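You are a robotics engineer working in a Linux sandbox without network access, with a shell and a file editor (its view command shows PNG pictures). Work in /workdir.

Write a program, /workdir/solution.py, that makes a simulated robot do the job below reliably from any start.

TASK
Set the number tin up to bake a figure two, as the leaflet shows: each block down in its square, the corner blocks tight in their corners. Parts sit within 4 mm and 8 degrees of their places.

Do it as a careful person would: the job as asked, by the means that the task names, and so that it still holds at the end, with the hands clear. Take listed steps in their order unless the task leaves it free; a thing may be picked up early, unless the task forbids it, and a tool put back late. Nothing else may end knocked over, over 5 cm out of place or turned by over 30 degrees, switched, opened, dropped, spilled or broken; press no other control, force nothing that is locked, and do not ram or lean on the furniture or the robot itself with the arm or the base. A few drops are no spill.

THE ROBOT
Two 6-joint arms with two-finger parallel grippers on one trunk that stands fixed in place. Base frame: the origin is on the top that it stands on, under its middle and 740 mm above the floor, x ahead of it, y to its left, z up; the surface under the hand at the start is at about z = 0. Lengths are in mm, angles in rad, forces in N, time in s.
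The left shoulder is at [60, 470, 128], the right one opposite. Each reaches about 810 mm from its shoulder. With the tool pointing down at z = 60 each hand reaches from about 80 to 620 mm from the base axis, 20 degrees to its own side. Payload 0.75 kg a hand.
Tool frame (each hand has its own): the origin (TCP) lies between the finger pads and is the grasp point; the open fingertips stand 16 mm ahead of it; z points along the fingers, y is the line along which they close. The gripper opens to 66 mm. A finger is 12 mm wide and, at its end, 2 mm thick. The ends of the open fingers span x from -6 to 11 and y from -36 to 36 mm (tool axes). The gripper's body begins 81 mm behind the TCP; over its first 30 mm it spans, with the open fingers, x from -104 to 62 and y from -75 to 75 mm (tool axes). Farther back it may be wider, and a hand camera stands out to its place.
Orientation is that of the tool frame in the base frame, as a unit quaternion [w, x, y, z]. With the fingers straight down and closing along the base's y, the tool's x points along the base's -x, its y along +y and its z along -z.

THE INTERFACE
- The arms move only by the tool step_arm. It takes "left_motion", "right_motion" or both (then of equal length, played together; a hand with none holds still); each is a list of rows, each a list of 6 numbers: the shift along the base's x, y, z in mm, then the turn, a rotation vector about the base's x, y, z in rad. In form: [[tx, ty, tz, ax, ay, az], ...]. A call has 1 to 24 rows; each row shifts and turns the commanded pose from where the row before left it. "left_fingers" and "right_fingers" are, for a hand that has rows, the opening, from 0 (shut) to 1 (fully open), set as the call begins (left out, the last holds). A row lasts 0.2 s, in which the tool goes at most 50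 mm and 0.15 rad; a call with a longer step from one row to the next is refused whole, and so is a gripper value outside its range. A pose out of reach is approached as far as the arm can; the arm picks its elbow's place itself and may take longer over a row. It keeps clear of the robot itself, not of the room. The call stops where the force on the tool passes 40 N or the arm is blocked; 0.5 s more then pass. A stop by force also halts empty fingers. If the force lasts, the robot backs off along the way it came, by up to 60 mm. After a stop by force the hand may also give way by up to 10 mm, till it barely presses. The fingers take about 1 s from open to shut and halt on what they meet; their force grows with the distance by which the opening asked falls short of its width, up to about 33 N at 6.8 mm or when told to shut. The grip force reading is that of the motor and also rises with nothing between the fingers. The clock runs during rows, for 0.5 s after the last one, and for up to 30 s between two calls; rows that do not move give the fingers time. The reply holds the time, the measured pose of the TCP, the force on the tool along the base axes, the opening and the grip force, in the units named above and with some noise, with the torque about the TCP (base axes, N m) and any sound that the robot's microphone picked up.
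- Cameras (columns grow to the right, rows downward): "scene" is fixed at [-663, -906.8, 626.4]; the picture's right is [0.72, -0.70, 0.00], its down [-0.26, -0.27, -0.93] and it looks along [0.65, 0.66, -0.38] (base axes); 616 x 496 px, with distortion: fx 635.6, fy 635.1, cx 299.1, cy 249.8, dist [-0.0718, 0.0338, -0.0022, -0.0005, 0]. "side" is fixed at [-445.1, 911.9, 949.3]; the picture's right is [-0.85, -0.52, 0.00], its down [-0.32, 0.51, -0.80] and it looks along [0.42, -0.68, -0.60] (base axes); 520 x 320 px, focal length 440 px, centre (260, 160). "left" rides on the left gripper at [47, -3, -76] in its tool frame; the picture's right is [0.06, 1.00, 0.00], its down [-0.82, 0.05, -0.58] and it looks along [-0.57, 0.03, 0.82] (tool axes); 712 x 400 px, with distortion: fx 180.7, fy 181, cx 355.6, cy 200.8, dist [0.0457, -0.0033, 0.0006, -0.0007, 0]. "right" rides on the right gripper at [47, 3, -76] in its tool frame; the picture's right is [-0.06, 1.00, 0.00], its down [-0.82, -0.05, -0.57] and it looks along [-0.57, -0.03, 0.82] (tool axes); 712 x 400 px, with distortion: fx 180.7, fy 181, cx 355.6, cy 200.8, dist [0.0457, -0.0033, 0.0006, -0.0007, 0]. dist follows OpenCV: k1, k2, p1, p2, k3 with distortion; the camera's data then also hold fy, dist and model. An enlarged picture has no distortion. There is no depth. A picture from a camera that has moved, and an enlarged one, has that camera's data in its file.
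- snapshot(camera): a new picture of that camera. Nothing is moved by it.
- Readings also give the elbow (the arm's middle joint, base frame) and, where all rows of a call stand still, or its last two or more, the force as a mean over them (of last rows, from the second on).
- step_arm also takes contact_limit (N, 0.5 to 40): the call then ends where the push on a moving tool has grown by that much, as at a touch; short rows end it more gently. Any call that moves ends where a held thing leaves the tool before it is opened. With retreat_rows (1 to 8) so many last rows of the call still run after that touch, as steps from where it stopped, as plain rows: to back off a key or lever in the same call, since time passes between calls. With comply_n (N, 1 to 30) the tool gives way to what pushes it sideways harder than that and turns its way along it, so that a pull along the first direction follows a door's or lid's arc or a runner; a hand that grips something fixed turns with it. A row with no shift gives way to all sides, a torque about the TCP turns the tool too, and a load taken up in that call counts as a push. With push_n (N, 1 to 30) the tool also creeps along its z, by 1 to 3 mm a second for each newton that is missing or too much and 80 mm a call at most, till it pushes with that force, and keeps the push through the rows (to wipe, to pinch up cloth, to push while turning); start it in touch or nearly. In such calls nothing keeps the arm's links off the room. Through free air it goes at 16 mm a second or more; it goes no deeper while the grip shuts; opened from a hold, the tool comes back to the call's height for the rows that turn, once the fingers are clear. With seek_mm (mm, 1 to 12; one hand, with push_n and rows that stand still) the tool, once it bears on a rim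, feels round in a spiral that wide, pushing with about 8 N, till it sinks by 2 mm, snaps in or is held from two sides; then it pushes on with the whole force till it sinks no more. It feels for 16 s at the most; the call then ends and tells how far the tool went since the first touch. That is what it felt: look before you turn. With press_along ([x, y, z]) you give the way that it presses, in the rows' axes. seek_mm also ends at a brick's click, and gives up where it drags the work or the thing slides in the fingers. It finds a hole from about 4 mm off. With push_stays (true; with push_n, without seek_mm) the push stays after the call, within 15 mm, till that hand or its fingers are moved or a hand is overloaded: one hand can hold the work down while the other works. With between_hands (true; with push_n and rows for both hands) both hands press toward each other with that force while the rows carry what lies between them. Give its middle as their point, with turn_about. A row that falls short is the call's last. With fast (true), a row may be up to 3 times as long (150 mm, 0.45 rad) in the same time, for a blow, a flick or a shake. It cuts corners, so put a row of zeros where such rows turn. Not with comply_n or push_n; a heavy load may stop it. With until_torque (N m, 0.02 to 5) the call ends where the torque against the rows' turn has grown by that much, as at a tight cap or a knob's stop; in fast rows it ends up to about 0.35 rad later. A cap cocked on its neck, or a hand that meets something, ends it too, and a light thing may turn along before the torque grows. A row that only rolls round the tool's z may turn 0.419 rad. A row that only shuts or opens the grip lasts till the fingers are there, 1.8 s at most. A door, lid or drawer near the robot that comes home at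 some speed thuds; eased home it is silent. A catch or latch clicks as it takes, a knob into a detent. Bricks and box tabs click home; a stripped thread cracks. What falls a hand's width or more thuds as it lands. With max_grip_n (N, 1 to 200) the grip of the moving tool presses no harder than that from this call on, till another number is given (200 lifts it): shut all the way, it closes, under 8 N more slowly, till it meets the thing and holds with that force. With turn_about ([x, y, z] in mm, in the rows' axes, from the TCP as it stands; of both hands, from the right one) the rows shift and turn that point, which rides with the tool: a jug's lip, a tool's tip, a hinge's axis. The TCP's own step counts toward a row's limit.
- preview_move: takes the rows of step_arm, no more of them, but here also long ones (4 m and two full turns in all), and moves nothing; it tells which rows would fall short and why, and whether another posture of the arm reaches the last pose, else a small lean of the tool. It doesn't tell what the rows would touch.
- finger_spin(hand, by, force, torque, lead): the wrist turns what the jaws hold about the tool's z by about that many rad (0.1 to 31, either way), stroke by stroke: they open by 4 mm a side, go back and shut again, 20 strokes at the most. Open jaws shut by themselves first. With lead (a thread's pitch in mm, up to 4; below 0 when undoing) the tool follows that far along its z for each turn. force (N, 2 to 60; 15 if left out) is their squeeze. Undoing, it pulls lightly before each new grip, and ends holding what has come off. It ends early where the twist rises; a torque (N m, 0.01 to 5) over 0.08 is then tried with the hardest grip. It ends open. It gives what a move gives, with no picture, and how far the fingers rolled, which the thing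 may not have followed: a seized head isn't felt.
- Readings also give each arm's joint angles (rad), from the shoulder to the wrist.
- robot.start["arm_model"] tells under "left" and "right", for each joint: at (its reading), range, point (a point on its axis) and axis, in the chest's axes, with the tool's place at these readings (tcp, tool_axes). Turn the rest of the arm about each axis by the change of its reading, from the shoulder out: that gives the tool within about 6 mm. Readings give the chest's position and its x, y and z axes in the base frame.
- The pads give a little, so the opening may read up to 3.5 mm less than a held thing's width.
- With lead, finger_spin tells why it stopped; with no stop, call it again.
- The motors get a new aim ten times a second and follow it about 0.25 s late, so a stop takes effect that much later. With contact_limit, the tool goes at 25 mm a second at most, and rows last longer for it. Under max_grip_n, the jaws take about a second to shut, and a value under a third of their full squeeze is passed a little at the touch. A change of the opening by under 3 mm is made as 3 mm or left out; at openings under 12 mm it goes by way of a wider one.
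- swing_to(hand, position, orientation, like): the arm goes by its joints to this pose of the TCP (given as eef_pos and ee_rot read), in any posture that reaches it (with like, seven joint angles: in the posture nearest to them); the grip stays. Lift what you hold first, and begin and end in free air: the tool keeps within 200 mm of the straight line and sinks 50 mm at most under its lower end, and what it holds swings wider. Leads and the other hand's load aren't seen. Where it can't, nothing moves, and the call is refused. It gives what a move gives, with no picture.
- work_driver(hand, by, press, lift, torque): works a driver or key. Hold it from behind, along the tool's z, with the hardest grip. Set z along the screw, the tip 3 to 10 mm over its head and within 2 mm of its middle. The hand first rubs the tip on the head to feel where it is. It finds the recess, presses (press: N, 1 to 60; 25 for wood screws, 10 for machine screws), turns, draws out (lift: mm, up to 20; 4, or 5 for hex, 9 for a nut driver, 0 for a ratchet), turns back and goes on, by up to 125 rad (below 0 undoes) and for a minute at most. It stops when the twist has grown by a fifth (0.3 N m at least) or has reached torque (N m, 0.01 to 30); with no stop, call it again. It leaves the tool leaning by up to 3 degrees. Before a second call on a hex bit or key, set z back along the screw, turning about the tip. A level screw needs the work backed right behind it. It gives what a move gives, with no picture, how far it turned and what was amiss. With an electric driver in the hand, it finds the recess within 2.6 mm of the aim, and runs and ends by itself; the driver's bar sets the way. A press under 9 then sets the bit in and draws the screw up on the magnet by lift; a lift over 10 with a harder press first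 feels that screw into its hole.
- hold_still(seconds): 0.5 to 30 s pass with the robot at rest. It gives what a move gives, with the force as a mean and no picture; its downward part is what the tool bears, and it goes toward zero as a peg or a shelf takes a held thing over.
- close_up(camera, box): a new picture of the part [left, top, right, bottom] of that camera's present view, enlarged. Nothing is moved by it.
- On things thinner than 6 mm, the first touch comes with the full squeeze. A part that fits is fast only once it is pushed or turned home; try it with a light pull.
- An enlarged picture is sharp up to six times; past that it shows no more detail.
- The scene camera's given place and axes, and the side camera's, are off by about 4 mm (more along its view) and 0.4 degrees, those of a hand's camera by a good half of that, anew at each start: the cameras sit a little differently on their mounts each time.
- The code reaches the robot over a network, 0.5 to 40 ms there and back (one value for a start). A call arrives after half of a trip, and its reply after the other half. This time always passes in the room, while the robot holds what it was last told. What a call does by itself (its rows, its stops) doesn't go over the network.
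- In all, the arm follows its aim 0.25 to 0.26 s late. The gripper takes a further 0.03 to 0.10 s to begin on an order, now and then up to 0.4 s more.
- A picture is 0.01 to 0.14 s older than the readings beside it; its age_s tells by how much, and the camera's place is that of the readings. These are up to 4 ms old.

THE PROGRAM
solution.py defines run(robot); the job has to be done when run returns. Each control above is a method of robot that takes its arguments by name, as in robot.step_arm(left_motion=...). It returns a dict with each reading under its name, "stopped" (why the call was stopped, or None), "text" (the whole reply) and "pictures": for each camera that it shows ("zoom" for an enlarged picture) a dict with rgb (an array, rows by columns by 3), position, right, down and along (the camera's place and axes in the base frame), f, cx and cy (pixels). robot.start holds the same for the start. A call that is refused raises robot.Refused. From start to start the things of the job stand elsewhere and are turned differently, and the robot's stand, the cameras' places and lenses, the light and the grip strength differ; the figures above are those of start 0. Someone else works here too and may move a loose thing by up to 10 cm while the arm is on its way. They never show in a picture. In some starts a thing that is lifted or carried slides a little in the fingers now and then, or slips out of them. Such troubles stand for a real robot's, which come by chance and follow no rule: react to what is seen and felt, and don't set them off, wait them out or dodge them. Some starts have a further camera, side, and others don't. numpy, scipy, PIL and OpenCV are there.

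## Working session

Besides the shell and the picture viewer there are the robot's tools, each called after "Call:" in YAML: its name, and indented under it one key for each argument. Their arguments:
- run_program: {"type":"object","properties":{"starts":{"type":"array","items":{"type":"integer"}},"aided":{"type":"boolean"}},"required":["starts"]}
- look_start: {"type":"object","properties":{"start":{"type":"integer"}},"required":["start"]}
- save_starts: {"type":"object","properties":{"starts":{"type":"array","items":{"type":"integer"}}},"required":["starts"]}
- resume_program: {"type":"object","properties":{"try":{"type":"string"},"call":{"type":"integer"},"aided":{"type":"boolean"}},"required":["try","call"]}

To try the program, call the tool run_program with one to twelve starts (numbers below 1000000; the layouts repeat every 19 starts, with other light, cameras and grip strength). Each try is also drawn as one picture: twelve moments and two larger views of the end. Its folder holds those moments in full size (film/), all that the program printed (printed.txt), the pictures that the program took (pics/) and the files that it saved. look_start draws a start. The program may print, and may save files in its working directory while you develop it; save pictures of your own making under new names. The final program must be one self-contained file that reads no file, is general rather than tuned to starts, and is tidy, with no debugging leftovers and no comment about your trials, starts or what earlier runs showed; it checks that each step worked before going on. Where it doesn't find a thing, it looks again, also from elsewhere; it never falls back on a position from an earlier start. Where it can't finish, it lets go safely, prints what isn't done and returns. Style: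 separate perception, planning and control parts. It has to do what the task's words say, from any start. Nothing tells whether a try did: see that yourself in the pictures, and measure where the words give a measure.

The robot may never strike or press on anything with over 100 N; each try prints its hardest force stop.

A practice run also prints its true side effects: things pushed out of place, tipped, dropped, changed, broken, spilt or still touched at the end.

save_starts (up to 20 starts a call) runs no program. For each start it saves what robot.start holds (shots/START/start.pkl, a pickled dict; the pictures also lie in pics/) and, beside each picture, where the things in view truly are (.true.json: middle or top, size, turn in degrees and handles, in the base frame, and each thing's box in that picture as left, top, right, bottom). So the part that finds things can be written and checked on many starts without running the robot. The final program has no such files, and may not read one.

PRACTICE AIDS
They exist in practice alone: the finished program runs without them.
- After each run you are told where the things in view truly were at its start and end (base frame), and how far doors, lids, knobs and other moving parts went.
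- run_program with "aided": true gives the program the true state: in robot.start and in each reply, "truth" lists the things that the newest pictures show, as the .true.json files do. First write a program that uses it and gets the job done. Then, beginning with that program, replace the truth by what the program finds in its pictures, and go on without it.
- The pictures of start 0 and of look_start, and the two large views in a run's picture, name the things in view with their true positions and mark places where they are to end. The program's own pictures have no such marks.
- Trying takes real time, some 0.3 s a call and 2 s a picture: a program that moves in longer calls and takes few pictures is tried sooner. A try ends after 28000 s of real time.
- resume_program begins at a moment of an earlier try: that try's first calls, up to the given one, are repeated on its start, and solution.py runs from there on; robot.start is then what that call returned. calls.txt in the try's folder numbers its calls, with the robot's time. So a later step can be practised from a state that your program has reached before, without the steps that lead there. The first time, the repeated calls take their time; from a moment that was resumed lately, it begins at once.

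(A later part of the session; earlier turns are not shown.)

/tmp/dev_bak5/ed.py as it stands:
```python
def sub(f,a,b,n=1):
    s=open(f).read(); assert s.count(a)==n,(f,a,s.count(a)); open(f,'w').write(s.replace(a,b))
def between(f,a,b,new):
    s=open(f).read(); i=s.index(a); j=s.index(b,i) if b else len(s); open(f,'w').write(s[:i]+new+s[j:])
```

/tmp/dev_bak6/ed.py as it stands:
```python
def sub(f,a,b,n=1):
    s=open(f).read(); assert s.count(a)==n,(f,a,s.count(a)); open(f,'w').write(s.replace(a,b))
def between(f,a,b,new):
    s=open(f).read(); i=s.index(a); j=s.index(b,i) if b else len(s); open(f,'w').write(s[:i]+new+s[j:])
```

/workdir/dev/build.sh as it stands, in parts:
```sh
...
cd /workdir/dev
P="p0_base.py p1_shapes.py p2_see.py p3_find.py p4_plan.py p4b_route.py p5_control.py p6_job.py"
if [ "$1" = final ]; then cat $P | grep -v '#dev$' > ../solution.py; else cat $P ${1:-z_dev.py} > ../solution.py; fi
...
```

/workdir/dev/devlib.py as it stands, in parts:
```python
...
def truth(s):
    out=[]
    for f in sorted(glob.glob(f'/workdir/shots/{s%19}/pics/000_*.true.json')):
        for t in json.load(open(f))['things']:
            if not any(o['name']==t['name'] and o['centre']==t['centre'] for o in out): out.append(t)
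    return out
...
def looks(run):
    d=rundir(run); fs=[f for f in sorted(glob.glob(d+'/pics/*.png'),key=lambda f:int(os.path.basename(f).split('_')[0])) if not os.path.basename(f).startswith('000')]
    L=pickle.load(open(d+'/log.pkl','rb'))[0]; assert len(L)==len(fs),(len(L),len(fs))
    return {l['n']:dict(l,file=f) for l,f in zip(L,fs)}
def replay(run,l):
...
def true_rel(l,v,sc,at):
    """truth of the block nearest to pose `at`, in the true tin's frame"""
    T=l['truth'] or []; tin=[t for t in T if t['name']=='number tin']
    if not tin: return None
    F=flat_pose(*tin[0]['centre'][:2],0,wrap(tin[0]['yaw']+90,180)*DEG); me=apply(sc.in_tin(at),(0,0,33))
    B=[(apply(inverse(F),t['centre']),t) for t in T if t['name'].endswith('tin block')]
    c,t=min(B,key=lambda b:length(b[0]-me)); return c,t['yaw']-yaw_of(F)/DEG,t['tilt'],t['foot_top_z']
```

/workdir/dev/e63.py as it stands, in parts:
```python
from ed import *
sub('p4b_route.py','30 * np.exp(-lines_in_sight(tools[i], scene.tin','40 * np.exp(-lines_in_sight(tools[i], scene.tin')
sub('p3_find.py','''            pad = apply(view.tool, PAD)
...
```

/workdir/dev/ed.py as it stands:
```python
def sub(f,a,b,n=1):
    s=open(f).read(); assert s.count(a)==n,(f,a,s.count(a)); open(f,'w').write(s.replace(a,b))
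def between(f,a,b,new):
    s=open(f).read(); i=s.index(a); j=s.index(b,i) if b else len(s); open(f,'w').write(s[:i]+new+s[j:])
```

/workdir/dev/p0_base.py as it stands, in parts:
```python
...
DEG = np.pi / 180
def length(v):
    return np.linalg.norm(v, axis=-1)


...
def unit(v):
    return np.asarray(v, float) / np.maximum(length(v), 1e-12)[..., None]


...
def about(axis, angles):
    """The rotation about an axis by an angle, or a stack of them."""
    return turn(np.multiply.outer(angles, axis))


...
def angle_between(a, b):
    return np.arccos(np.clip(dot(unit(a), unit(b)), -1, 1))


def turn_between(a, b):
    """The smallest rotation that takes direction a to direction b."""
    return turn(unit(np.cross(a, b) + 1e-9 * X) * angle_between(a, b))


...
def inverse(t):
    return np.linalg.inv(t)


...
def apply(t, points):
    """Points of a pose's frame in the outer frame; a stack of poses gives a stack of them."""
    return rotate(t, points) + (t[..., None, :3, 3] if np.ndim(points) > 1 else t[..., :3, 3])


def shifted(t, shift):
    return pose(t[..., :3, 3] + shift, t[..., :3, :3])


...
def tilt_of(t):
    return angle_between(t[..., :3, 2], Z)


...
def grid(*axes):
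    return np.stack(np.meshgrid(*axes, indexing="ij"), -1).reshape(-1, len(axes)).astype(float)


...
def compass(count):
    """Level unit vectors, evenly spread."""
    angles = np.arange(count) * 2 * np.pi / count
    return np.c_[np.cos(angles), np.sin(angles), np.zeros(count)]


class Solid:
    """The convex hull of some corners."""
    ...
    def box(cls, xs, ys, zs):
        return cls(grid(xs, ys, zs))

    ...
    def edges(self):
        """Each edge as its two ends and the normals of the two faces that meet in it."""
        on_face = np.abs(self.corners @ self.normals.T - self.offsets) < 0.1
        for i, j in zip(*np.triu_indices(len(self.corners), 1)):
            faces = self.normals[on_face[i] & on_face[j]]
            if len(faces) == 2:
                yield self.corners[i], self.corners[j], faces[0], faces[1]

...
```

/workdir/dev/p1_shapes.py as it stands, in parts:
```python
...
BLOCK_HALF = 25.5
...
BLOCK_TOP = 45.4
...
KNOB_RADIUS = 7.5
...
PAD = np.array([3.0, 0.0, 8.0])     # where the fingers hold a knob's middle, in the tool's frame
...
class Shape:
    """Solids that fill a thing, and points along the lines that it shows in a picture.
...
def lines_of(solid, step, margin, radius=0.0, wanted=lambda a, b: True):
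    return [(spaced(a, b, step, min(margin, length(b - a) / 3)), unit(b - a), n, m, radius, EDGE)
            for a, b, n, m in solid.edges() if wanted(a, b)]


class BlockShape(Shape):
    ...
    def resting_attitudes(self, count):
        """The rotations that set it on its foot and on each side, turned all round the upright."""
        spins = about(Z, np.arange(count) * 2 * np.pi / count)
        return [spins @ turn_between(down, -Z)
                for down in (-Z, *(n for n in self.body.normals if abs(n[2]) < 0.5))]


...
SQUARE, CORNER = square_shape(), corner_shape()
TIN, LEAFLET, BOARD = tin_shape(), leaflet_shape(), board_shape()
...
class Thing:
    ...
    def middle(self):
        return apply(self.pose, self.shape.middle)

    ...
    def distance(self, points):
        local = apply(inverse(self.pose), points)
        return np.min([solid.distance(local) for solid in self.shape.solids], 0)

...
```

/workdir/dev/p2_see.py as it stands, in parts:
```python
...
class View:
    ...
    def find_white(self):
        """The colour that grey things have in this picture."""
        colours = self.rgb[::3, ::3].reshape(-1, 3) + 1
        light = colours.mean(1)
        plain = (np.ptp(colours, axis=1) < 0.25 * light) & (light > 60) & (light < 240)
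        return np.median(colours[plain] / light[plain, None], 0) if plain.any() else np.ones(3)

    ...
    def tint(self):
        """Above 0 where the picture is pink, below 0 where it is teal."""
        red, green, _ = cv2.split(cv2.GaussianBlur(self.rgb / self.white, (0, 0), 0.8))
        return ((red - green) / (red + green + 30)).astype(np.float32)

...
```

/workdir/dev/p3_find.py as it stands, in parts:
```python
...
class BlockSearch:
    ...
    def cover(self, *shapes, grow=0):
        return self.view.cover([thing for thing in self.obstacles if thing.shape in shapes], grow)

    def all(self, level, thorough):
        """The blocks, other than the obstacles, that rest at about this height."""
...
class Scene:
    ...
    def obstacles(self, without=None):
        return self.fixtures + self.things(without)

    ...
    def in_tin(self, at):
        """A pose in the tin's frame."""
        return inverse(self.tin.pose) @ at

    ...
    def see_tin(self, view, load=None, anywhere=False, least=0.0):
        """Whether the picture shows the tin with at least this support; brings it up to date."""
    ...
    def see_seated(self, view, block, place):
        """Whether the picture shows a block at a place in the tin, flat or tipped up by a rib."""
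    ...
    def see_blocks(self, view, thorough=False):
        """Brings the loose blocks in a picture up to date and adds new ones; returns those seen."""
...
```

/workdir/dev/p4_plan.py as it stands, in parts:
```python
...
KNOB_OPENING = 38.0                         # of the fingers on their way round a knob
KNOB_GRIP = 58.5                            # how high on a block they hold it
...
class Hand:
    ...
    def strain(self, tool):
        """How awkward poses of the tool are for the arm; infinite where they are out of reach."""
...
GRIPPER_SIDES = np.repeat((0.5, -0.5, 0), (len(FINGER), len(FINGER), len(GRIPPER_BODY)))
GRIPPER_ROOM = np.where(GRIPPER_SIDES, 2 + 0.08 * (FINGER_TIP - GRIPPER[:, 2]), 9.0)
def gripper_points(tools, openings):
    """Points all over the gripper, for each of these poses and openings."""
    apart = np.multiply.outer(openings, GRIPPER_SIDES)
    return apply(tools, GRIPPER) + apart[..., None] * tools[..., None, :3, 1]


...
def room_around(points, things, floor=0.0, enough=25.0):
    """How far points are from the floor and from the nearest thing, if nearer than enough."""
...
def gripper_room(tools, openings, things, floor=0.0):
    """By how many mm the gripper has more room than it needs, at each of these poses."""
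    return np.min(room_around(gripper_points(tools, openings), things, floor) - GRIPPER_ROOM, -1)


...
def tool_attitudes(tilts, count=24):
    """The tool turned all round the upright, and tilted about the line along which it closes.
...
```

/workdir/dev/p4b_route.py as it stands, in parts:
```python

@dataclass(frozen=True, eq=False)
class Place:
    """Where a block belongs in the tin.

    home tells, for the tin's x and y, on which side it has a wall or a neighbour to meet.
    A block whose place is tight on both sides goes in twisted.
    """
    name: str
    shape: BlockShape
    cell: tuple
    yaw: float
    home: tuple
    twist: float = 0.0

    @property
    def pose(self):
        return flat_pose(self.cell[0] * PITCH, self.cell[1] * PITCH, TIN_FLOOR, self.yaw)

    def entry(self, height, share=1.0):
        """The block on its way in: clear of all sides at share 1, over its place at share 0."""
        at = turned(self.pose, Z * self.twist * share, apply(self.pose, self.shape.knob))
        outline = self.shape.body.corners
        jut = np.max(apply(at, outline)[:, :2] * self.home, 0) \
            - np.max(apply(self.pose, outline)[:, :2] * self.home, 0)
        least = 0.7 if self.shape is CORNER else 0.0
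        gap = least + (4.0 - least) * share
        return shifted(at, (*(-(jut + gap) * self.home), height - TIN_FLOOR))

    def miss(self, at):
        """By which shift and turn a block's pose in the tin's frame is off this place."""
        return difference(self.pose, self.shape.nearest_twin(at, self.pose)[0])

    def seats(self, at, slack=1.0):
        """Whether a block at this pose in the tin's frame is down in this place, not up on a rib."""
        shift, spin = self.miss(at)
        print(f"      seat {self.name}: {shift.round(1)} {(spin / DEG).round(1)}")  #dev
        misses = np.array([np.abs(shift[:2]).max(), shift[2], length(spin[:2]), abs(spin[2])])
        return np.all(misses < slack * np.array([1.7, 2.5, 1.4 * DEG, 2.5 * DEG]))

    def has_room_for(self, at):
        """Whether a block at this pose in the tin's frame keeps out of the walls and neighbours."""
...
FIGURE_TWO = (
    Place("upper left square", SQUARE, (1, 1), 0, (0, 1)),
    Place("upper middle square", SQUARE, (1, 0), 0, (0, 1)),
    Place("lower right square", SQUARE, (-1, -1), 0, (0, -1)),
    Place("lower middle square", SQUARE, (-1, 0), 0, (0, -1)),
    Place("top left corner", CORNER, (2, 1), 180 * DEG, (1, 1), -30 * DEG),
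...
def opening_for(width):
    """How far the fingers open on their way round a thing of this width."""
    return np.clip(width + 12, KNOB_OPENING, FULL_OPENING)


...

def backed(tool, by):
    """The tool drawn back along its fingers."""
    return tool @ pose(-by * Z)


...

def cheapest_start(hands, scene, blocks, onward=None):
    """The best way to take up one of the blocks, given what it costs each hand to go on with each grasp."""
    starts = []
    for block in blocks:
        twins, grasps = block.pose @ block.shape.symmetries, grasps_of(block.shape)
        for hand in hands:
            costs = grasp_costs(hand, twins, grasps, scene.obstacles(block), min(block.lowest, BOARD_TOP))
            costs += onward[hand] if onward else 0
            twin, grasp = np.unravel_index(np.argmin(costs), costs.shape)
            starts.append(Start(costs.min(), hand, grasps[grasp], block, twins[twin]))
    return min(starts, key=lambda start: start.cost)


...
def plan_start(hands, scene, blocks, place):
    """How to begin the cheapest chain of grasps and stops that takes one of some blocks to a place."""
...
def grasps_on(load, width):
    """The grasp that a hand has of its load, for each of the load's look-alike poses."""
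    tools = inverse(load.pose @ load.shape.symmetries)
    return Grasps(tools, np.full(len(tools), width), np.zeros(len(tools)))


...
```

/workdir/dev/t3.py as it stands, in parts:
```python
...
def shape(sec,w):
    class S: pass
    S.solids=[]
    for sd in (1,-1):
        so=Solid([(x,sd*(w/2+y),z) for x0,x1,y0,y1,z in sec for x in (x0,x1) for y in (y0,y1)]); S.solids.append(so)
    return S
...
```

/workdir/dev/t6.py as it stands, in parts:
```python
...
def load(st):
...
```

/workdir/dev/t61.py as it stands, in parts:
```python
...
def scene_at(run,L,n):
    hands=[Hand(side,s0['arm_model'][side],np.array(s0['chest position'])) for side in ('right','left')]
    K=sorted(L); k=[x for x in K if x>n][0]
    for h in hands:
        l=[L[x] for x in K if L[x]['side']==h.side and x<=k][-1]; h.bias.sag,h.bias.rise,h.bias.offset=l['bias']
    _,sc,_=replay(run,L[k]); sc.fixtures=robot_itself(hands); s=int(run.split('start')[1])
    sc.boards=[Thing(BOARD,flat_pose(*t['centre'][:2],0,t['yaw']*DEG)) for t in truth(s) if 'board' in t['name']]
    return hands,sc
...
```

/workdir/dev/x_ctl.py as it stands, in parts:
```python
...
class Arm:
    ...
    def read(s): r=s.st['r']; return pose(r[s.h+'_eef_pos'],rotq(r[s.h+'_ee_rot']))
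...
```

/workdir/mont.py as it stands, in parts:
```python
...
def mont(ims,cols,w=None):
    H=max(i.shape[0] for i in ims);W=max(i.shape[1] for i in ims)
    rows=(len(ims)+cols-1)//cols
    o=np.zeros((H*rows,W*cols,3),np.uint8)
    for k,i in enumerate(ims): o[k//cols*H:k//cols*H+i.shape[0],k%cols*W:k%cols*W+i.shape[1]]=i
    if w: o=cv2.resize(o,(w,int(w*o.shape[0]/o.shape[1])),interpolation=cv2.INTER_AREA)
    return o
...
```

View /tmp/v.png

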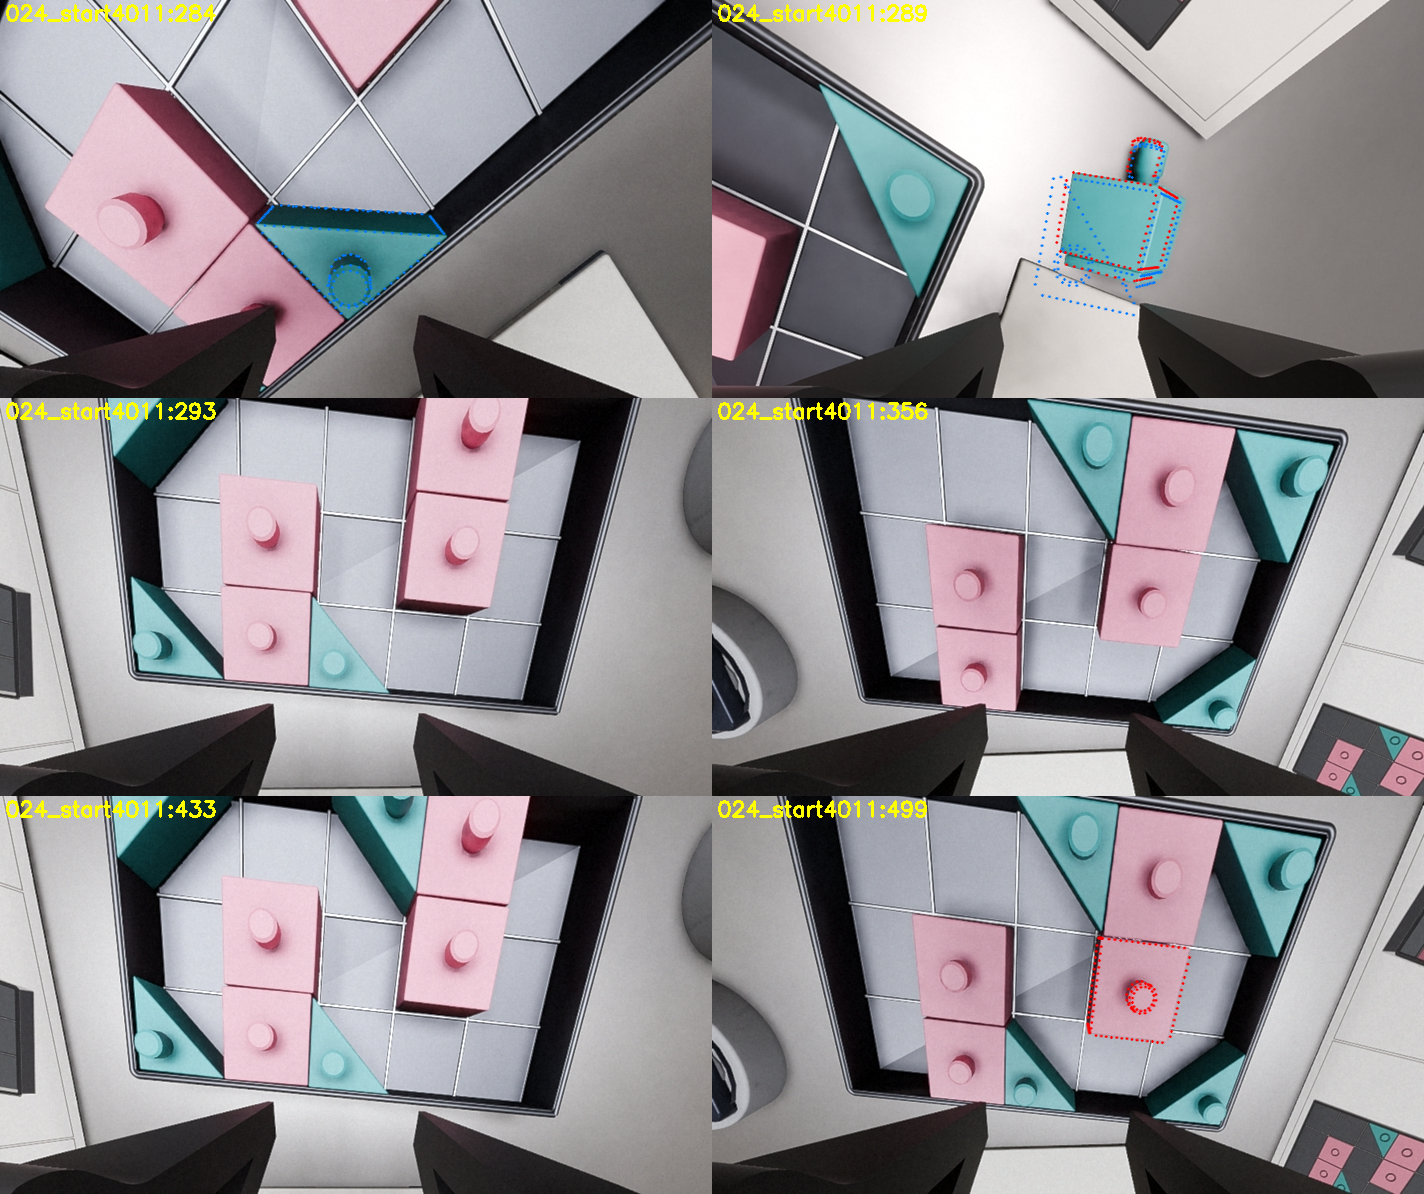

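```bash
cd /workdir/dev; cat > t65.py <<'E'
from devlib import *
run='024_start4011'; L=looks(run)
v,sc,_=replay(run,L[433]); sc.see_tin(v)
print(v.white, v.find_white())
for b in sc.blocks:
    m=v.cover([b]); m=cv2.erode(np.uint8(m),np.ones((7,7)))>0
    print(b.shape.name,b.middle.round(),np.percentile(b.shape.tint*v.tint[m],[5,25,50,75]).round(3),np.median(v.rgb[m],0))
m=~cv2.dilate(np.uint8(v.cover(sc.blocks)),np.ones((9,9))).astype(bool)
print(np.percentile(v.tint[m&v.cover([sc.tin])],[1,5,50,95,99]), np.percentile(v.tint[m],[1,5,50,95,99]))
# all runs: palest blocks and the grey's spread in the last picture
for d in sorted(glob.glob('/workdir/runs/0[12]*_*/log.pkl')):
    run=d.split('/')[3]
    if run<'016' or run[:3] in('018','021','022'): continue
    L=looks(run); l=L[max(L)]; v,sc,_=replay(run,l)
    import io,contextlib
    with contextlib.redirect_stdout(io.StringIO()):
        if not sc.see_tin(v): continue
    out={SQUARE:[],CORNER:[]}
    for b in sc.blocks:
        m=cv2.erode(np.uint8(v.cover([b])&v.free&~v.cover([o for o in sc.blocks if o.shape is not b.shape])),np.ones((7,7)))>0
        if m.sum()>300: out[b.shape].append(np.percentile(b.shape.tint*v.tint[m],30))
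    floor=Thing(Shape([Solid.box((-125,125),(-73,73),(3,4))],lines_of(Solid.box((-125,125),(-73,73),(3,4)),50,0)),sc.tin.pose)
    m=v.cover([floor])&~v.cover(sc.blocks,5)&v.free&(v.brightness>40)
    print(run[4:],l['side'][0],*(f'{min(o,default=9):.3f}' for o in out.values()),np.percentile(v.tint[m],[5,50,95]).round(3).tolist() if m.any() else '',end=' | ')
E
python t65.py 2>&1 | sed 's/start//g' | cut -c1-6000
```

```text
      tin near hits 177 support 0.51 doubt 1.00
      tin hits 371 support 1.00 moved [ -1.  -12.6   2.3] [-0.4 -0.2  1.6]
[1.01 0.99 1.  ] [1.   0.99 1.  ]
square [312. 108.  30.] [0.06 0.06 0.07 0.07] [236. 203. 215.]
square [205.   6.  30.] [0.06 0.07 0.07 0.07] [236. 202. 214.]
square [206.  58.  30.] [0.06 0.06 0.07 0.08] [237. 203. 215.]
corner [371. 114.  30.] [0.12 0.13 0.14 0.25] [149. 202. 208.]
corner [369.  -6.  30.] [0.13 0.26 0.4  0.42] [12. 50. 52.]
corner [269. 118.  30.] [0.11 0.11 0.12 0.14] [162. 208. 213.]
square [310.  56.  30.] [0.06 0.06 0.06 0.07] [238. 205. 217.]
corner [247.  -4.  30.] [0.12 0.14 0.29 0.37] [42. 90. 96.]
[-0.03 -0.02  0.01  0.09  0.18] [-0.02 -0.02 -0.    0.05  0.09]
0 r 0.103 0.163 [-0.027, -0.02, -0.014] | 114 r 0.129 0.219 [-0.032, -0.024, -0.014] | 115 l 0.115 0.161 [-0.041, -0.017, -0.009] | 116 l 0.083 0.144 [-0.026, -0.017, -0.011] | 119 l 0.099 0.168 [-0.019, -0.015, -0.011] | 120 r 0.117 0.205 [-0.025, -0.018, -0.011] | 122 r 0.116 0.177 [-0.028, -0.021, -0.013] | 124 l 0.082 0.136 [-0.024, -0.019, -0.015] | 125 l 0.090 0.167 [-0.024, -0.016, -0.01] | 126 r 0.124 0.204 [-0.024, -0.018, -0.01] | 128 l 0.079 0.155 [-0.022, -0.015, -0.009] | 123 l 0.081 0.146 [-0.019, -0.014, -0.01] | 133 r 0.108 0.170 [-0.036, -0.028, -0.018] | 134 l 0.083 0.135 [-0.016, -0.013, -0.011] | 135 l 0.083 0.135 [-0.023, -0.014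, -0.007] | 136 l 0.102 0.160 [-0.03, -0.022, -0.015] | 138 l 0.082 0.143 [-0.019, -0.014, -0.01] | 139 r 0.105 0.174 [-0.029, -0.02, -0.013] | 140 l 0.071 0.148 [-0.029, -0.015, -0.008] | 142 l 0.092 0.163 [-0.022, -0.015, -0.01] | 143 l 0.080 0.139 [-0.015, -0.012, -0.006] | 147 r 0.122 0.198 [-0.022, -0.017, -0.01] | 161 l 0.106 0.156 [-0.035, -0.022, -0.012] | 1001 r 0.112 0.174 [-0.048, -0.035, -0.018] | 1002 r 0.142 0.243 [-0.027, -0.022, -0.014] | 1003 r 0.142 0.241 [-0.031, -0.023, -0.015] | 1004 r 0.127 0.202 [-0.033, -0.027, -0.019] | 1005 r 0.119 0.183 [-0.027, -0.019, -0.01] | 1006 r 0.084 0.138 [-0.012, -0.01, -0.007] | 1007 r 0.134 0.234 [-0.036, -0.029, -0.019] | 1008 l 0.076 0.102 [-0.029, -0.013, -0.007] | 1009 l 0.065 0.114 [-0.017, -0.012, -0.01] | 1012 l 0.127 0.228 [-0.024, -0.018, -0.014] | 1013 r 0.104 0.171 [-0.029, -0.02, -0.013] | 123 l 0.095 0.186 [-0.024, -0.018, -0.012] | 2014 r 0.120 0.199 [-0.041, -0.032, -0.021] | 2016 l 0.099 0.158 [-0.026, -0.014, -0.008] | 2017 l 0.096 0.156 [-0.024, -0.019, -0.014] | 2018 l 0.101 0.177 [-0.033, -0.019, -0.008] | 2019 l 0.123 0.216 [-0.025, -0.018, -0.014] | 2020 r 0.102 0.168 [-0.04, -0.026, -0.014] | 2021 l 0.071 0.131 [-0.035, -0.016, -0.003] | 2022 r 0.137 0.224 [-0.046, -0.036, -0.025] | 2023 r 0.153 0.248 [-0.016, -0.011, 0.001] | 2025 l 0.108 0.185 [-0.031, -0.017, -0.009] | 2026 r 0.120 0.188 [-0.027, -0.021, -0.013] | 126 r 0.126 0.205 [-0.024, -0.018, -0.01] | 2014 r 0.120 0.199 [-0.04, -0.032, -0.021] | 2015 l 0.097 0.147 [-0.028, -0.017, -0.012] | 2016 l 0.098 0.158 [-0.025, -0.014, -0.008] | 2023 l 0.101 0.209 [-0.022, -0.019, -0.016] | 3002 r 0.107 0.171 [-0.041, -0.03, -0.018] | 3003 l 0.078 0.117 [-0.024, -0.012, -0.008] | 3004 l 0.085 0.142 [-0.023, -0.015, -0.008] | 3007 l 0.115 0.203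 [-0.018, -0.016, -0.014] | 3008 r 0.113 0.192 [-0.031, -0.021, -0.013] | 3011 l 0.103 0.173 [-0.024, -0.02, -0.016] | 3016 r 0.134 0.223 [-0.024, -0.019, -0.011] | 4010 l 0.069 0.107 [-0.021, -0.012, -0.009] | 4011 l 0.086 0.147 [-0.019, -0.015, -0.011] | 4012 l 0.076 0.107 [-0.029, -0.017, -0.01] | 4014 r 0.149 0.252 [-0.034, -0.027, -0.018] | 4015 r 0.116 0.204 [-0.022, -0.018, -0.014] | 4018 l 0.106 0.180 [-0.028, -0.016, -0.008] | 4021 r 0.118 0.190 [-0.031, -0.023, -0.015] | 4023 l 0.119 0.238 [-0.031, -0.022, -0.013] | 4025 r 0.143 0.240 [-0.018, -0.014, -0.007] | 4026 r 0.123 0.216 [-0.062, -0.045, -0.03] | 4027 r 0.099 0.152 [-0.031, -0.018, -0.01] | 
```

```bash
cd /workdir/dev; cat > t66.py <<'E'
from devlib import *
import io,contextlib
def tint(v,cap):
    red,green,_=cv2.split(cv2.GaussianBlur(v.rgb/v.white,(0,0),0.8)); return (red-green)/(np.minimum(red+green,cap)+30)
rows=[]
for d in sorted(glob.glob('/workdir/runs/0[12]*_*/log.pkl')):
    run=d.split('/')[3]
    if run<'016' or run[:3] in('018','021','022'): continue
    L=looks(run); K=sorted(L); _,sc,_=replay(run,L[K[7]])
    for n in K[:6]:
        l=dict(L[n]); later=[L[k] for k in K if L[k]['side']==l['side'] and L[k]['lev'] is not None][0]; l['bias']=later['bias']; l['white']=later['white']
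        v=replay(run,l)[0]
        grey=~v.cover(sc.blocks,25)&~v.cover([sc.leaflet,sc.tin],25)&v.free&(v.rgb.mean(2)>150)
        row=[run,n,v.white.round(2)]
        for cap in (999,300,240):
            t=tint(v,cap); g=np.percentile(t[grey],[2,98]) if grey.sum()>2000 else [0,0]
            p=[np.percentile(b.shape.tint*t[m],35) for b in sc.blocks if (m:=cv2.erode(np.uint8(v.cover([b])&v.free),np.ones((9,9)))>0).sum()>600]
            row.append([*g,max(p,default=9) if len(p)<2 else np.median(p)])
        rows.append(row)
A=np.array([r[3:] for r in rows]); W=np.array([r[2] for r in rows])
print('white',W.min(0),W.max(0))
for i,cap in enumerate((999,300,240)):
    print(cap,'grey low',np.percentile(A[:,i,0],[0,1,5,50]).round(3).tolist(),'grey high',np.percentile(A[:,i,1],[50,95,99,100]).round(3).tolist(),'blocks',np.percentile(A[:,i,2],[0,1,5,25]).round(3).tolist())
for k in list(np.argsort(A[:,2,0])[:5])+list(np.argsort(-A[:,2,1])[:5]): print(rows[k][:3],A[k,:,:2].round(3).tolist())
E
python t66.py
```

```text
white [0.87 0.98 0.94] [1.06 1.02 1.11]
999 grey low [-0.025, -0.022, -0.021, -0.007] grey high [0.003, 0.008, 0.01, 0.019] blocks [0.001, 0.008, 0.08, 0.116]
300 grey low [-0.038, -0.026, -0.022, -0.009] grey high [0.004, 0.009, 0.016, 0.032] blocks [0.001, 0.009, 0.093, 0.137]
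240 grey low [-0.046, -0.032, -0.027, -0.01] grey high [0.005, 0.011, 0.019, 0.039] blocks [0.001, 0.009, 0.11, 0.166]
['016_start120', 7, array([1.04, 0.99, 0.97], dtype=float32)] [[-0.024, 0.004], [-0.038, 0.005], [-0.046, 0.006]]
['023_start3008', 14, array([1.03, 0.99, 0.99], dtype=float32)] [[-0.022, 0.003], [-0.032, 0.004], [-0.039, 0.004]]
['023_start3008', 12, array([1.03, 0.99, 0.99], dtype=float32)] [[-0.019, 0.007], [-0.03, 0.008], [-0.037, 0.01]]
['019_start1006', 10, array([1.04, 1.  , 0.96], dtype=float32)] [[-0.018, 0.005], [-0.029, 0.006], [-0.035, 0.007]]
['020_start2023', 12, array([1.02, 0.99, 0.98], dtype=float32)] [[-0.02, 0.009], [-0.026, 0.01], [-0.032, 0.012]]
['019_start1001', 12, array([0.95, 1.01, 1.04], dtype=float32)] [[-0.015, 0.019], [-0.018, 0.032], [-0.022, 0.039]]
['016_start0', 7, array([0.98, 1.01, 1.01], dtype=float32)] [[-0.007, 0.012], [-0.008, 0.02], [-0.01, 0.024]]
['016_start115', 12, array([0.95, 1.  , 1.05], dtype=float32)] [[-0.022, 0.012], [-0.022, 0.019], [-0.026, 0.023]]
['016_start115', 10, array([0.95, 1.  , 1.05], dtype=float32)] [[-0.002, 0.011], [-0.003, 0.017], [-0.003, 0.021]]
['016_start115', 3, array([0.97, 1.  , 1.03], dtype=float32)] [[-0.006, 0.011], [-0.006, 0.016], [-0.007, 0.02]]
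```

```bash
cd /workdir/dev; python - <<'E'
s=open('t66.py').read()
s=s.replace("red,green,_=cv2.split(cv2.GaussianBlur(v.rgb/v.white,(0,0),0.8)); return (red-green)/(np.minimum(red+green,cap)+30)",
"""rgb=cv2.GaussianBlur(v.rgb,(0,0),0.8); cap,fade=cap
    cast=np.clip((255-rgb.mean(2,keepdims=True))/fade,0,1)
    red,green,_=cv2.split(rgb/(1+(v.white-1)*cast)); return (red-green)/(np.minimum(red+green,cap)+30)""")
s=s.replace('(999,300,240)','((260,1),(260,70),(260,110))')
open('t66.py','w').write(s)
E
python t66.py | head -4
```

```text
white [0.87 0.98 0.94] [1.06 1.02 1.11]
(260, 1) grey low [-0.043, -0.028, -0.025, -0.01] grey high [0.004, 0.011, 0.017, 0.034] blocks [0.001, 0.009, 0.103, 0.155]
(260, 70) grey low [-0.078, -0.051, -0.026, -0.009] grey high [0.005, 0.018, 0.025, 0.031] blocks [0.002, 0.009, 0.104, 0.155]
(260, 110) grey low [-0.093, -0.054, -0.027, -0.009] grey high [0.006, 0.023, 0.029, 0.035] blocks [0.004, 0.01, 0.103, 0.154]
```

```bash
cd /workdir/dev; cat > t67.py <<'E'
from devlib import *
import io,contextlib
from multiprocessing import Pool
def one(run):
    L=looks(run); K=sorted(L); _,sc,_=replay(run,L[K[7]]); sc.blocks=[]; s=int(run.split('start')[1])
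    with contextlib.redirect_stdout(io.StringIO()):
        for n in K[2::-1]+K[5:2:-1]:
            l=dict(L[n]); later=[L[k] for k in K if L[k]['side']==l['side'] and L[k]['lev'] is not None][0]; l['bias']=later['bias']; l['white']=later['white']; l['lev']=later['lev']
            sc.see_blocks(replay(run,l)[0])
    T=[t for t in truth(s) if t['name'].endswith('tin block')]; bad=[]; used=set()
    for b in sc.blocks:
        c=apply(b.pose,(0,0,33)); i=min(range(len(T)),key=lambda i:length(T[i]['centre']-c)+100*(T[i]['name'][:6]!=b.shape.name)); t=T[i]
        e=length(t['centre']-c)
        if e>30 or abs(tilt_of(b.pose)/DEG-t['tilt'])>12 or i in used: bad.append((b.shape.name[0],int(e),round(tilt_of(b.pose)/DEG),t['tilt']))
        used.add(i)
    return run[4:].replace('start',''),len(T)-len(used),bad
runs=[d.split('/')[3] for d in sorted(glob.glob('/workdir/runs/0[12]*_*/log.pkl'))]
runs=[r for r in runs if r>='016' and r[:3] not in('018','021','022')]
with Pool(2) as p: R=p.map(one,runs)
print('runs',len(R),'missing',sum(r[1] for r in R),'bad',sum(len(r[2]) for r in R)); print([r for r in R if r[2]])
E
export OMP_NUM_THREADS=1 OPENBLAS_NUM_THREADS=1; time python t67.py; python - <<'E'
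from ed import *
sub('p2_see.py','''        """Above 0 where the picture is pink, below 0 where it is teal."""''','''        """Above 0 where the picture is pink, below 0 where it is teal. Bright colours come out pale."""''')
sub('p2_see.py','(red + green + 30)','(np.minimum(red + green, 280) + 30)')
E
time python t67.py
```

```text
runs 72 missing 2 bad 12
[('114', 0, [('c', 24, 1, 0)]), ('116', 0, [('c', 14, 17, 0)]), ('119', 0, [('s', 6, 14, 0)]), ('126', 0, [('s', 15, 20, 0)]), ('1004', 0, [('c', 30, 16, 0), ('s', 17, 26, 14)]), ('1013', 0, [('s', 11, 87, 0)]), ('2019', 0, [('s', 10, 79, 0)]), ('3016', 0, [('c', 13, 14, 0)]), ('4012', 0, [('c', 30, 1, 0)]), ('4021', 0, [('s', 12, 82, 0)]), ('4023', 0, [('c', 13, 15, 0)])]
runs 72 missing 2 bad 12
[('114', 0, [('c', 24, 1, 0)]), ('116', 0, [('c', 14, 17, 0)]), ('119', 0, [('s', 6, 14, 0)]), ('126', 0, [('s', 15, 20, 0)]), ('1004', 0, [('c', 30, 16, 0), ('s', 17, 26, 14)]), ('1013', 0, [('s', 11, 87, 0)]), ('2019', 0, [('s', 10, 79, 0)]), ('3016', 0, [('c', 13, 14, 0)]), ('4012', 0, [('c', 30, 1, 0)]), ('4021', 0, [('s', 12, 82, 0)]), ('4023', 0, [('c', 13, 15, 0)])]
real	3m40.189s
user	6m55.323s
sys	0m3.078s

real	3m38.625s
user	6m53.287s
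sys	0m3.434s
```

```bash
cd /workdir/dev; grep -n "red - green" p2_see.py; cat > t65.py <<'E'
from devlib import *
run='024_start4011'; L=looks(run)
v,sc,_=replay(run,L[433]); sc.see_tin(v)
for b in sc.blocks:
    place=min(FIGURE_TWO,key=lambda p:length(p.pose[:3,3]-sc.in_tin(b.pose)[:3,3])); sc.see_seated(v,b,place)
E
python t65.py
```

```text
95:        return ((red - green) / (np.minimum(red + green, 280) + 30)).astype(np.float32)
      tin near hits 176 support 0.50 doubt 1.00
      tin hits 371 support 1.00 moved [ -1.  -12.6   2.3] [-0.4 -0.2  1.6]
        worths [0.87 0.83 0.79 0.9  0.85]
        worths [0.88 0.9  0.89 0.89 0.9 ]
        worths [0.94 0.93 0.93 0.93]
        worths [0.93 0.93 0.92]
        worths [0.87 0.87 0.87 0.52]
        worths [0.77 0.76 0.79 0.79 0.76]
        worths [0.89 0.9  0.9  0.9  0.9 ]
        worths [0.86 0.87 0.85 0.85 0.86]
```

```bash
cd /workdir/dev; cat > t68.py <<'E'
from t61 import *
from multiprocessing import Pool
RUNS=['024_start4009','024_start4010','024_start4012','024_start4015','024_start4027','024_start4021']
def free(block,things):
    w=apply(block.pose,block.shape.wire)
    return room_around(w,things,-100).min()>0.3 and all(block.distance(apply(t.pose,t.shape.wire)).min()>0.3 for t in things if t.shape is not TIN)
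def case(i):
    rng=np.random.default_rng(i); run=RUNS[i%len(RUNS)]; hands,sc=scene_at(run,looks(run),20)
    k=rng.choice(8,p=np.array([1,1,1,1,3,2,3,2])/14); shape=FIGURE_TWO[k].shape
    sc.blocks=[Thing(p.shape,sc.tin.pose@p.pose) for p in FIGURE_TWO[:k]]; sc.placed=dict(zip(FIGURE_TWO,sc.blocks))
    A=shape.resting_attitudes(72)[1:]; things=[sc.tin,*sc.blocks]
    while True:
        j=rng.integers(len(A)); R=A[j][rng.integers(72)]
        z=4.5-np.min(R[2]@shape.corners.T); at=pose((rng.uniform(-130,130),rng.uniform(-78,78),z),R)
        inside=lambda at:np.all(np.abs(apply(at,shape.corners)[:,:2])<(130,78))
        ok=lambda at:inside(at) and free(Thing(shape,sc.tin.pose@at),things)
        if ok(at): break
    for _ in range(rng.integers(3)):
        d=compass(4)[rng.integers(4)]
        for _ in range(20):
            if ok(shifted(at,d)): at=shifted(at,d)
    b=Thing(shape,sc.tin.pose@at); sc.blocks.append(b)
    return hands,sc,b,FIGURE_TWO[k],k,j
def one(i):
    hands,sc,b,place,k,j=case(i)
    st=cheapest_start(hands,sc,[b]); full=plan_start(hands,sc,[b],place) if np.isfinite(st.cost) and len(sys.argv)>2 else st
    others=sc.blocks[:-1]; sc.blocks=[b]; alone=cheapest_start(hands,sc,[b]).cost if not np.isfinite(st.cost) else 0
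    return i,k,j,st.cost,full.cost,alone
if __name__=='__main__':
    with Pool(2) as p: R=np.array(p.map(one,range(int(sys.argv[1]))))
    for name,m in (('square',R[:,1]<4),('corner',R[:,1]>=4)):
        r=R[m]; print(name,len(r),'no grasp',np.isinf(r[:,3]).sum(),'no route',np.isinf(r[:,4]).sum(),'none alone',np.isinf(r[:,5]).sum(),'cost',np.percentile(r[np.isfinite(r[:,3]),3],[25,50,75,95]).round(1))
    print(R[np.isinf(R[:,4])][:,[0,1,2,3,5]].round().tolist())
E
export OMP_NUM_THREADS=1 OPENBLAS_NUM_THREADS=1; time python t68.py 200 full
```

```text
square 49 no grasp 0 no route 0 none alone 0 cost [2.  2.  2.  2.4]
corner 151 no grasp 110 no route 110 none alone 34 cost [3.3 3.7 4.1 4.9]
[[4.0, 7.0, 1.0, inf, 2.0], [6.0, 5.0, 1.0, inf, 4.0], [8.0, 4.0, 0.0, inf, 4.0], [10.0, 7.0, 1.0, inf, 4.0], [13.0, 7.0, 0.0, inf, inf], [14.0, 6.0, 0.0, inf, inf], [15.0, 6.0, 1.0, inf, inf], [17.0, 6.0, 1.0, inf, 3.0], [18.0, 4.0, 0.0, inf, 2.0], [19.0, 4.0, 1.0, inf, inf], [21.0, 6.0, 1.0, inf, 4.0], [24.0, 4.0, 1.0, inf, 2.0], [26.0, 4.0, 1.0, inf, 4.0], [28.0, 6.0, 1.0, inf, 4.0], [33.0, 4.0, 0.0, inf, 3.0], [35.0, 4.0, 0.0, inf, inf], [37.0, 6.0, 1.0, inf, 3.0], [39.0, 5.0, 0.0, inf, 3.0], [40.0, 6.0, 0.0, inf, inf], [41.0, 7.0, 0.0, inf, 4.0], [42.0, 6.0, 0.0, inf, 3.0], [43.0, 6.0, 0.0, inf, 2.0], [45.0, 5.0, 0.0, inf, 2.0], [46.0, 7.0, 0.0, inf, 3.0], [47.0, 6.0, 1.0, inf, 4.0], [48.0, 4.0, 0.0, inf, 4.0], [50.0, 6.0, 0.0, inf, 3.0], [51.0, 7.0, 1.0, inf, inf], [52.0, 5.0, 1.0, inf, inf], [55.0, 6.0, 0.0, inf, 3.0], [57.0, 6.0, 1.0, inf, 2.0], [58.0, 4.0, 1.0, inf, 2.0], [59.0, 5.0, 1.0, inf, 3.0], [61.0, 4.0, 2.0, inf, 3.0], [62.0, 5.0, 1.0, inf, 3.0], [63.0, 5.0, 1.0, inf, 2.0], [66.0, 7.0, 0.0, inf, 3.0], [67.0, 4.0, 1.0, inf, inf], [68.0, 4.0, 0.0, inf, 2.0], [70.0,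 4.0, 1.0, inf, 3.0], [72.0, 6.0, 0.0, inf, inf], [73.0, 4.0, 1.0, inf, 2.0], [74.0, 7.0, 1.0, inf, inf], [76.0, 6.0, 1.0, inf, 2.0], [77.0, 6.0, 1.0, inf, 2.0], [78.0, 4.0, 0.0, inf, 3.0], [79.0, 7.0, 1.0, inf, inf], [81.0, 4.0, 1.0, inf, 4.0], [82.0, 7.0, 0.0, inf, 3.0], [83.0, 4.0, 2.0, inf, 3.0], [84.0, 6.0, 0.0, inf, inf], [86.0, 5.0, 1.0, inf, 4.0], [87.0, 5.0, 1.0, inf, 3.0], [89.0, 5.0, 0.0, inf, 4.0], [93.0, 7.0, 0.0, inf, inf], [96.0, 6.0, 0.0, inf, inf], [97.0, 6.0, 0.0, inf, 2.0], [98.0, 7.0, 0.0, inf, 4.0], [101.0, 7.0, 0.0, inf, 3.0], [103.0, 4.0, 0.0, inf, 3.0], [104.0, 6.0, 0.0, inf, 3.0], [105.0, 5.0, 0.0, inf, inf], [107.0, 6.0, 0.0, inf, 3.0], [108.0, 6.0, 1.0, inf, 4.0], [110.0, 7.0, 1.0, inf, inf], [114.0, 6.0, 0.0, inf, 3.0], [117.0, 7.0, 0.0, inf, 3.0], [118.0, 7.0, 0.0, inf, 3.0], [119.0, 7.0, 1.0, inf, inf], [120.0, 6.0, 1.0, inf, inf], [121.0, 5.0, 1.0, inf, 2.0], [122.0, 6.0, 1.0, inf, 3.0], [124.0, 6.0, 1.0, inf, inf], [125.0, 6.0, 1.0, inf, inf], [128.0, 6.0, 0.0, inf, inf], [130.0, 4.0, 2.0, inf, 3.0], [133.0, 7.0, 0.0, inf, 3.0], [134.0, 7.0, 0.0, inf, 3.0], [135.0, 5.0, 0.0, inf, 3.0], [137.0, 7.0, 1.0, inf, 2.0], [138.0, 5.0, 1.0, inf, 2.0], [139.0, 4.0, 0.0, inf, inf], [143.0, 4.0, 2.0, inf, 3.0], [144.0, 6.0, 1.0, inf, inf], [145.0, 5.0, 1.0, inf, 3.0], [146.0, 6.0, 1.0, inf, 4.0], [148.0, 5.0, 1.0, inf, inf], [151.0, 4.0, 1.0, inf, 3.0], [154.0, 5.0, 1.0, inf, inf], [155.0, 4.0, 0.0, inf, inf], [158.0, 7.0, 1.0, inf, 2.0], [159.0, 6.0, 1.0, inf, inf], [160.0, 5.0, 0.0, inf, 3.0], [161.0, 4.0, 0.0, inf, 3.0], [163.0, 6.0, 1.0, inf, 4.0], [165.0, 4.0, 0.0, inf, inf], [166.0, 6.0, 2.0, inf, 2.0], [170.0, 6.0, 0.0, inf, 2.0], [174.0, 7.0, 0.0, inf, inf], [175.0, 5.0, 1.0, inf, 4.0], [176.0, 7.0, 0.0, inf, 3.0], [177.0, 4.0, 0.0, inf, inf],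 [179.0, 7.0, 0.0, inf, 3.0], [180.0, 5.0, 0.0, inf, inf], [191.0, 7.0, 0.0, inf, inf], [194.0, 7.0, 0.0, inf, 2.0], [196.0, 7.0, 0.0, inf, 2.0], [197.0, 7.0, 0.0, inf, 3.0], [198.0, 6.0, 0.0, inf, inf], [199.0, 6.0, 0.0, inf, 2.0]]
real	3m40.783s
user	6m19.739s
sys	0m42.279s
```

```bash
cd /workdir/dev; cat > e65.py <<'E'
from ed import *
between('p4b_route.py','@dataclass\nclass Grasps:','def backed(tool, by):','''@dataclass
class Grasps:
    """Poses of the tool in a block's frame, with the widths held, the openings and costs; or just one."""
    tools: np.ndarray
    widths: np.ndarray
    openings: np.ndarray
    costs: np.ndarray

    def __getitem__(self, which):
        return Grasps(*(values[which] for values in vars(self).values()))

    def __add__(self, other):
        return Grasps(*map(np.concatenate, zip(astuple(self), astuple(other))))

    @classmethod
    def alike(cls, tools, width, opening, cost):
        tools = tools.reshape(-1, 4, 4)
        return cls(tools, *(np.broadcast_to(value, len(tools)) + 0.0 for value in (width, opening, cost)))


def knob_grasps(shape, opening, count=24, higher=0.0):
    attitudes, tilts = tool_attitudes((-75, -60, -45, -30, -15, 0, 10, 20, 30, 45, 60, 75, 90), count)
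    heights = KNOB_GRIP + higher + 2.5 * (np.abs(tilts - 10 * DEG) > 60 * DEG)
    return Grasps.alike(pose(shape.knob + np.outer(heights, Z), attitudes) @ pose(-PAD), 2 * KNOB_RADIUS,
                        opening, np.maximum(np.abs(tilts) / (45 * DEG), 1) ** 2 - 1)


def body_grasps(points, axis, width, opening, short):
    """The fingers close along an axis at one of these points, with their pads so far short of it."""
    attitudes = np.vstack([turn_between(Y, way) @ about(Y, np.arange(24) * 15 * DEG) for way in (axis, -axis)])
    tools = pose(np.reshape(points, (-1, 1, 3)), attitudes) @ pose(-PAD - short * Z)
    return Grasps.alike(tools, width, opening, 2)


def workable(shape, grasps):
    """Those of some grasps with which the gripper gets round the block itself."""
    by_knob, room = grasps.widths < KNOB_OPENING, np.inf
    for back, openings in product((0, 8, 16, 24, 32), (grasps.widths + 1, grasps.openings)):
        points = gripper_points(backed(grasps.tools, back), openings)
        body, _, head, neck = (solid.distance(points) for solid in shape.solids)
        body[np.outer(~by_knob, GRIPPER_SIDES != 0)] = np.inf
        knob = np.where(by_knob[:, None], np.inf, np.minimum(head, neck))
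        room = np.minimum(room, np.min(np.minimum(body, knob) - GRIPPER_ROOM, 1))
    grasps.costs += np.maximum(1 - room / 2, 0)
    return grasps[room > -0.5]


@lru_cache
def grasps_of(shape):
    """The usual ways to hold a block: by its knob or, if it lies awkwardly, by its body."""
    tips = (shape.body.corners[:1 if shape is SQUARE else 3] - shape.knob) * (1, 1, 0)
    points = shape.knob + np.maximum(length(tips) / 2, 14)[:, None] * unit(tips) + BLOCK_TOP / 2 * Z
    grasps = knob_grasps(shape, KNOB_OPENING) + body_grasps(points, Z, BLOCK_TOP, opening_for(BLOCK_TOP), 4)
    for axis in (X, Y) if shape is SQUARE else ():
        grasps += body_grasps(shape.middle, axis, 2 * BLOCK_HALF, opening_for(2 * BLOCK_HALF), 8)
    return workable(shape, grasps)


@lru_cache
def tight_grasps_of(shape):
    """More ways to hold a block, with the fingers' very tips and hardly opened, for where room is short."""
    steps = np.arange(-21, 22, 4)
    points = grid(steps, steps, [BLOCK_TOP / 2])
    points = points[(shape.body.distance(points) < -2.5) & (length((points - shape.knob)[:, :2]) > 12)]
    return workable(shape, knob_grasps(shape, 2 * KNOB_RADIUS + 8, 48) + knob_grasps(shape, 2 * KNOB_RADIUS + 8, 48, 2)
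                    + body_grasps(points, Z, BLOCK_TOP, BLOCK_TOP + 7, 4))


''')
sub('p4b_route.py','''    tools = inverse(load.pose @ load.shape.symmetries)
    return Grasps(tools, np.full(len(tools), width), np.zeros(len(tools)))''','''    return Grasps.alike(inverse(load.pose @ load.shape.symmetries), width, opening_for(width), 0)''')
sub('p4b_route.py','def cheapest_start(hands, scene, blocks, onward=None):','def cheapest_start(hands, scene, blocks, onward=None, choice=grasps_of):')
sub('p4b_route.py','twins, grasps = block.pose @ block.shape.symmetries, grasps_of(block.shape)','twins, grasps = block.pose @ block.shape.symmetries, choice(block.shape)')
E
python e65.py; cat > t69.py <<'E'
from t68 import *
def one(i):
    hands,sc,b,place,k,j=case(i)
    st=cheapest_start(hands,sc,[b]).cost
    T=lambda:cheapest_start(hands,sc,[b],None,tight_grasps_of)
    t=T() if np.isinf(st) else None; tight=t.cost if t else 0
    sc.blocks=[b]; alone=T().cost if np.isinf(tight) else 0
    return i,k,j,st,tight,alone,t.grasp.widths if t else 0
if __name__=='__main__':
    t0=time.time(); print(len(grasps_of(CORNER).costs),len(grasps_of(SQUARE).costs),len(tight_grasps_of(CORNER).costs),time.time()-t0)
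    with Pool(2) as p: R=np.array(p.map(one,range(int(sys.argv[1]))))
    r=R[R[:,1]>=4]; print(len(r),'no grasp',np.isinf(r[:,3]).sum(),'no tight',np.isinf(r[:,4]).sum(),'none alone',np.isinf(r[:,5]).sum(),'by knob',np.sum(np.isfinite(r[:,4])&(r[:,6]==15)))
    print('tight',R[np.isinf(R[:,4]),0].astype(int).tolist()); print('alone',R[np.isinf(R[:,5]),0].astype(int).tolist())
E
export OMP_NUM_THREADS=1 OPENBLAS_NUM_THREADS=1; time python t69.py 200
```

```text
358 404 1684 3.9505438804626465
151 no grasp 110 no tight 82 none alone 17 by knob 0
tight [4, 8, 14, 15, 17, 18, 19, 21, 24, 33, 35, 39, 40, 42, 43, 46, 47, 50, 51, 52, 55, 57, 58, 61, 62, 66, 67, 68, 70, 72, 74, 77, 78, 79, 83, 89, 93, 96, 101, 103, 104, 105, 107, 108, 110, 114, 117, 118, 119, 121, 122, 124, 125, 128, 130, 133, 134, 135, 137, 138, 139, 143, 144, 145, 146, 151, 154, 155, 158, 159, 161, 163, 165, 166, 170, 174, 175, 177, 180, 194, 197, 198]
alone [14, 15, 19, 35, 40, 52, 72, 74, 93, 105, 119, 144, 154, 159, 165, 174, 180]
real	0m24.660s
user	0m41.163s
sys	0m0.672s
```

```bash
cd /workdir/dev; cat > t70.py <<'E'
from t68 import *
def top(sc,txt,extra=()):
    im=np.full((270,420,3),255,np.uint8); P=lambda p:np.round(np.c_[210+1.5*p[:,0],140-1.5*p[:,1]]).astype(np.int32)
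    cv2.polylines(im,[P(np.array([[-130,-78],[130,-78],[130,78],[-130,78.]]))],True,(0,0,0),2)
    for b in sc.blocks:
        for s in b.shape.solids[:3]:
            for a,c,_,_ in s.edges():
                q=apply(sc.in_tin(b.pose),np.array([a,c])); cv2.line(im,*map(tuple,P(q).tolist()),(150,150,0) if b is sc.blocks[-1] else (180,150,220),1,cv2.LINE_AA)
    for pts in extra:
        for u in P(apply(inverse(sc.tin.pose),pts)): cv2.circle(im,tuple(u.tolist()),1,(0,0,255),-1)
    cv2.putText(im,txt,(5,15),0,0.5,(0,0,0),1); return im
if __name__=='__main__':
  ims=[]
  for i in map(int,sys.argv[1].split(',')):
    hands,sc,b,place,k,j=case(i); G=tight_grasps_of(CORNER); tools=b.pose@G.tools
    ok=(angle_between(tools[:,:3,2],-Z)<66*DEG)&np.isfinite(np.minimum(*[h.strain(tools) for h in hands]))
    G=G[ok]; tools=tools[ok]
    room=np.min([gripper_room(t,G.openings,sc.obstacles(b),4) for t in (tools,backed(tools,30),backed(tools,70))],0); m=np.argmax(room)
    pts=gripper_points(tools[m],G.openings[m]); 
    ims.append(top(sc,f'{i} room {room[m]:.1f} w {G.widths[m]} lean {angle_between(tools[m][:3,2],-Z)/DEG:.0f}',[pts[pts[:,2]<55]]))
  cv2.imwrite('/tmp/v.png',mont(ims,4))
E
python t70.py 4,8,14,15,17,18,19,21,24,33,35,39,40,42,43,46
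```

```text
(no output)
```

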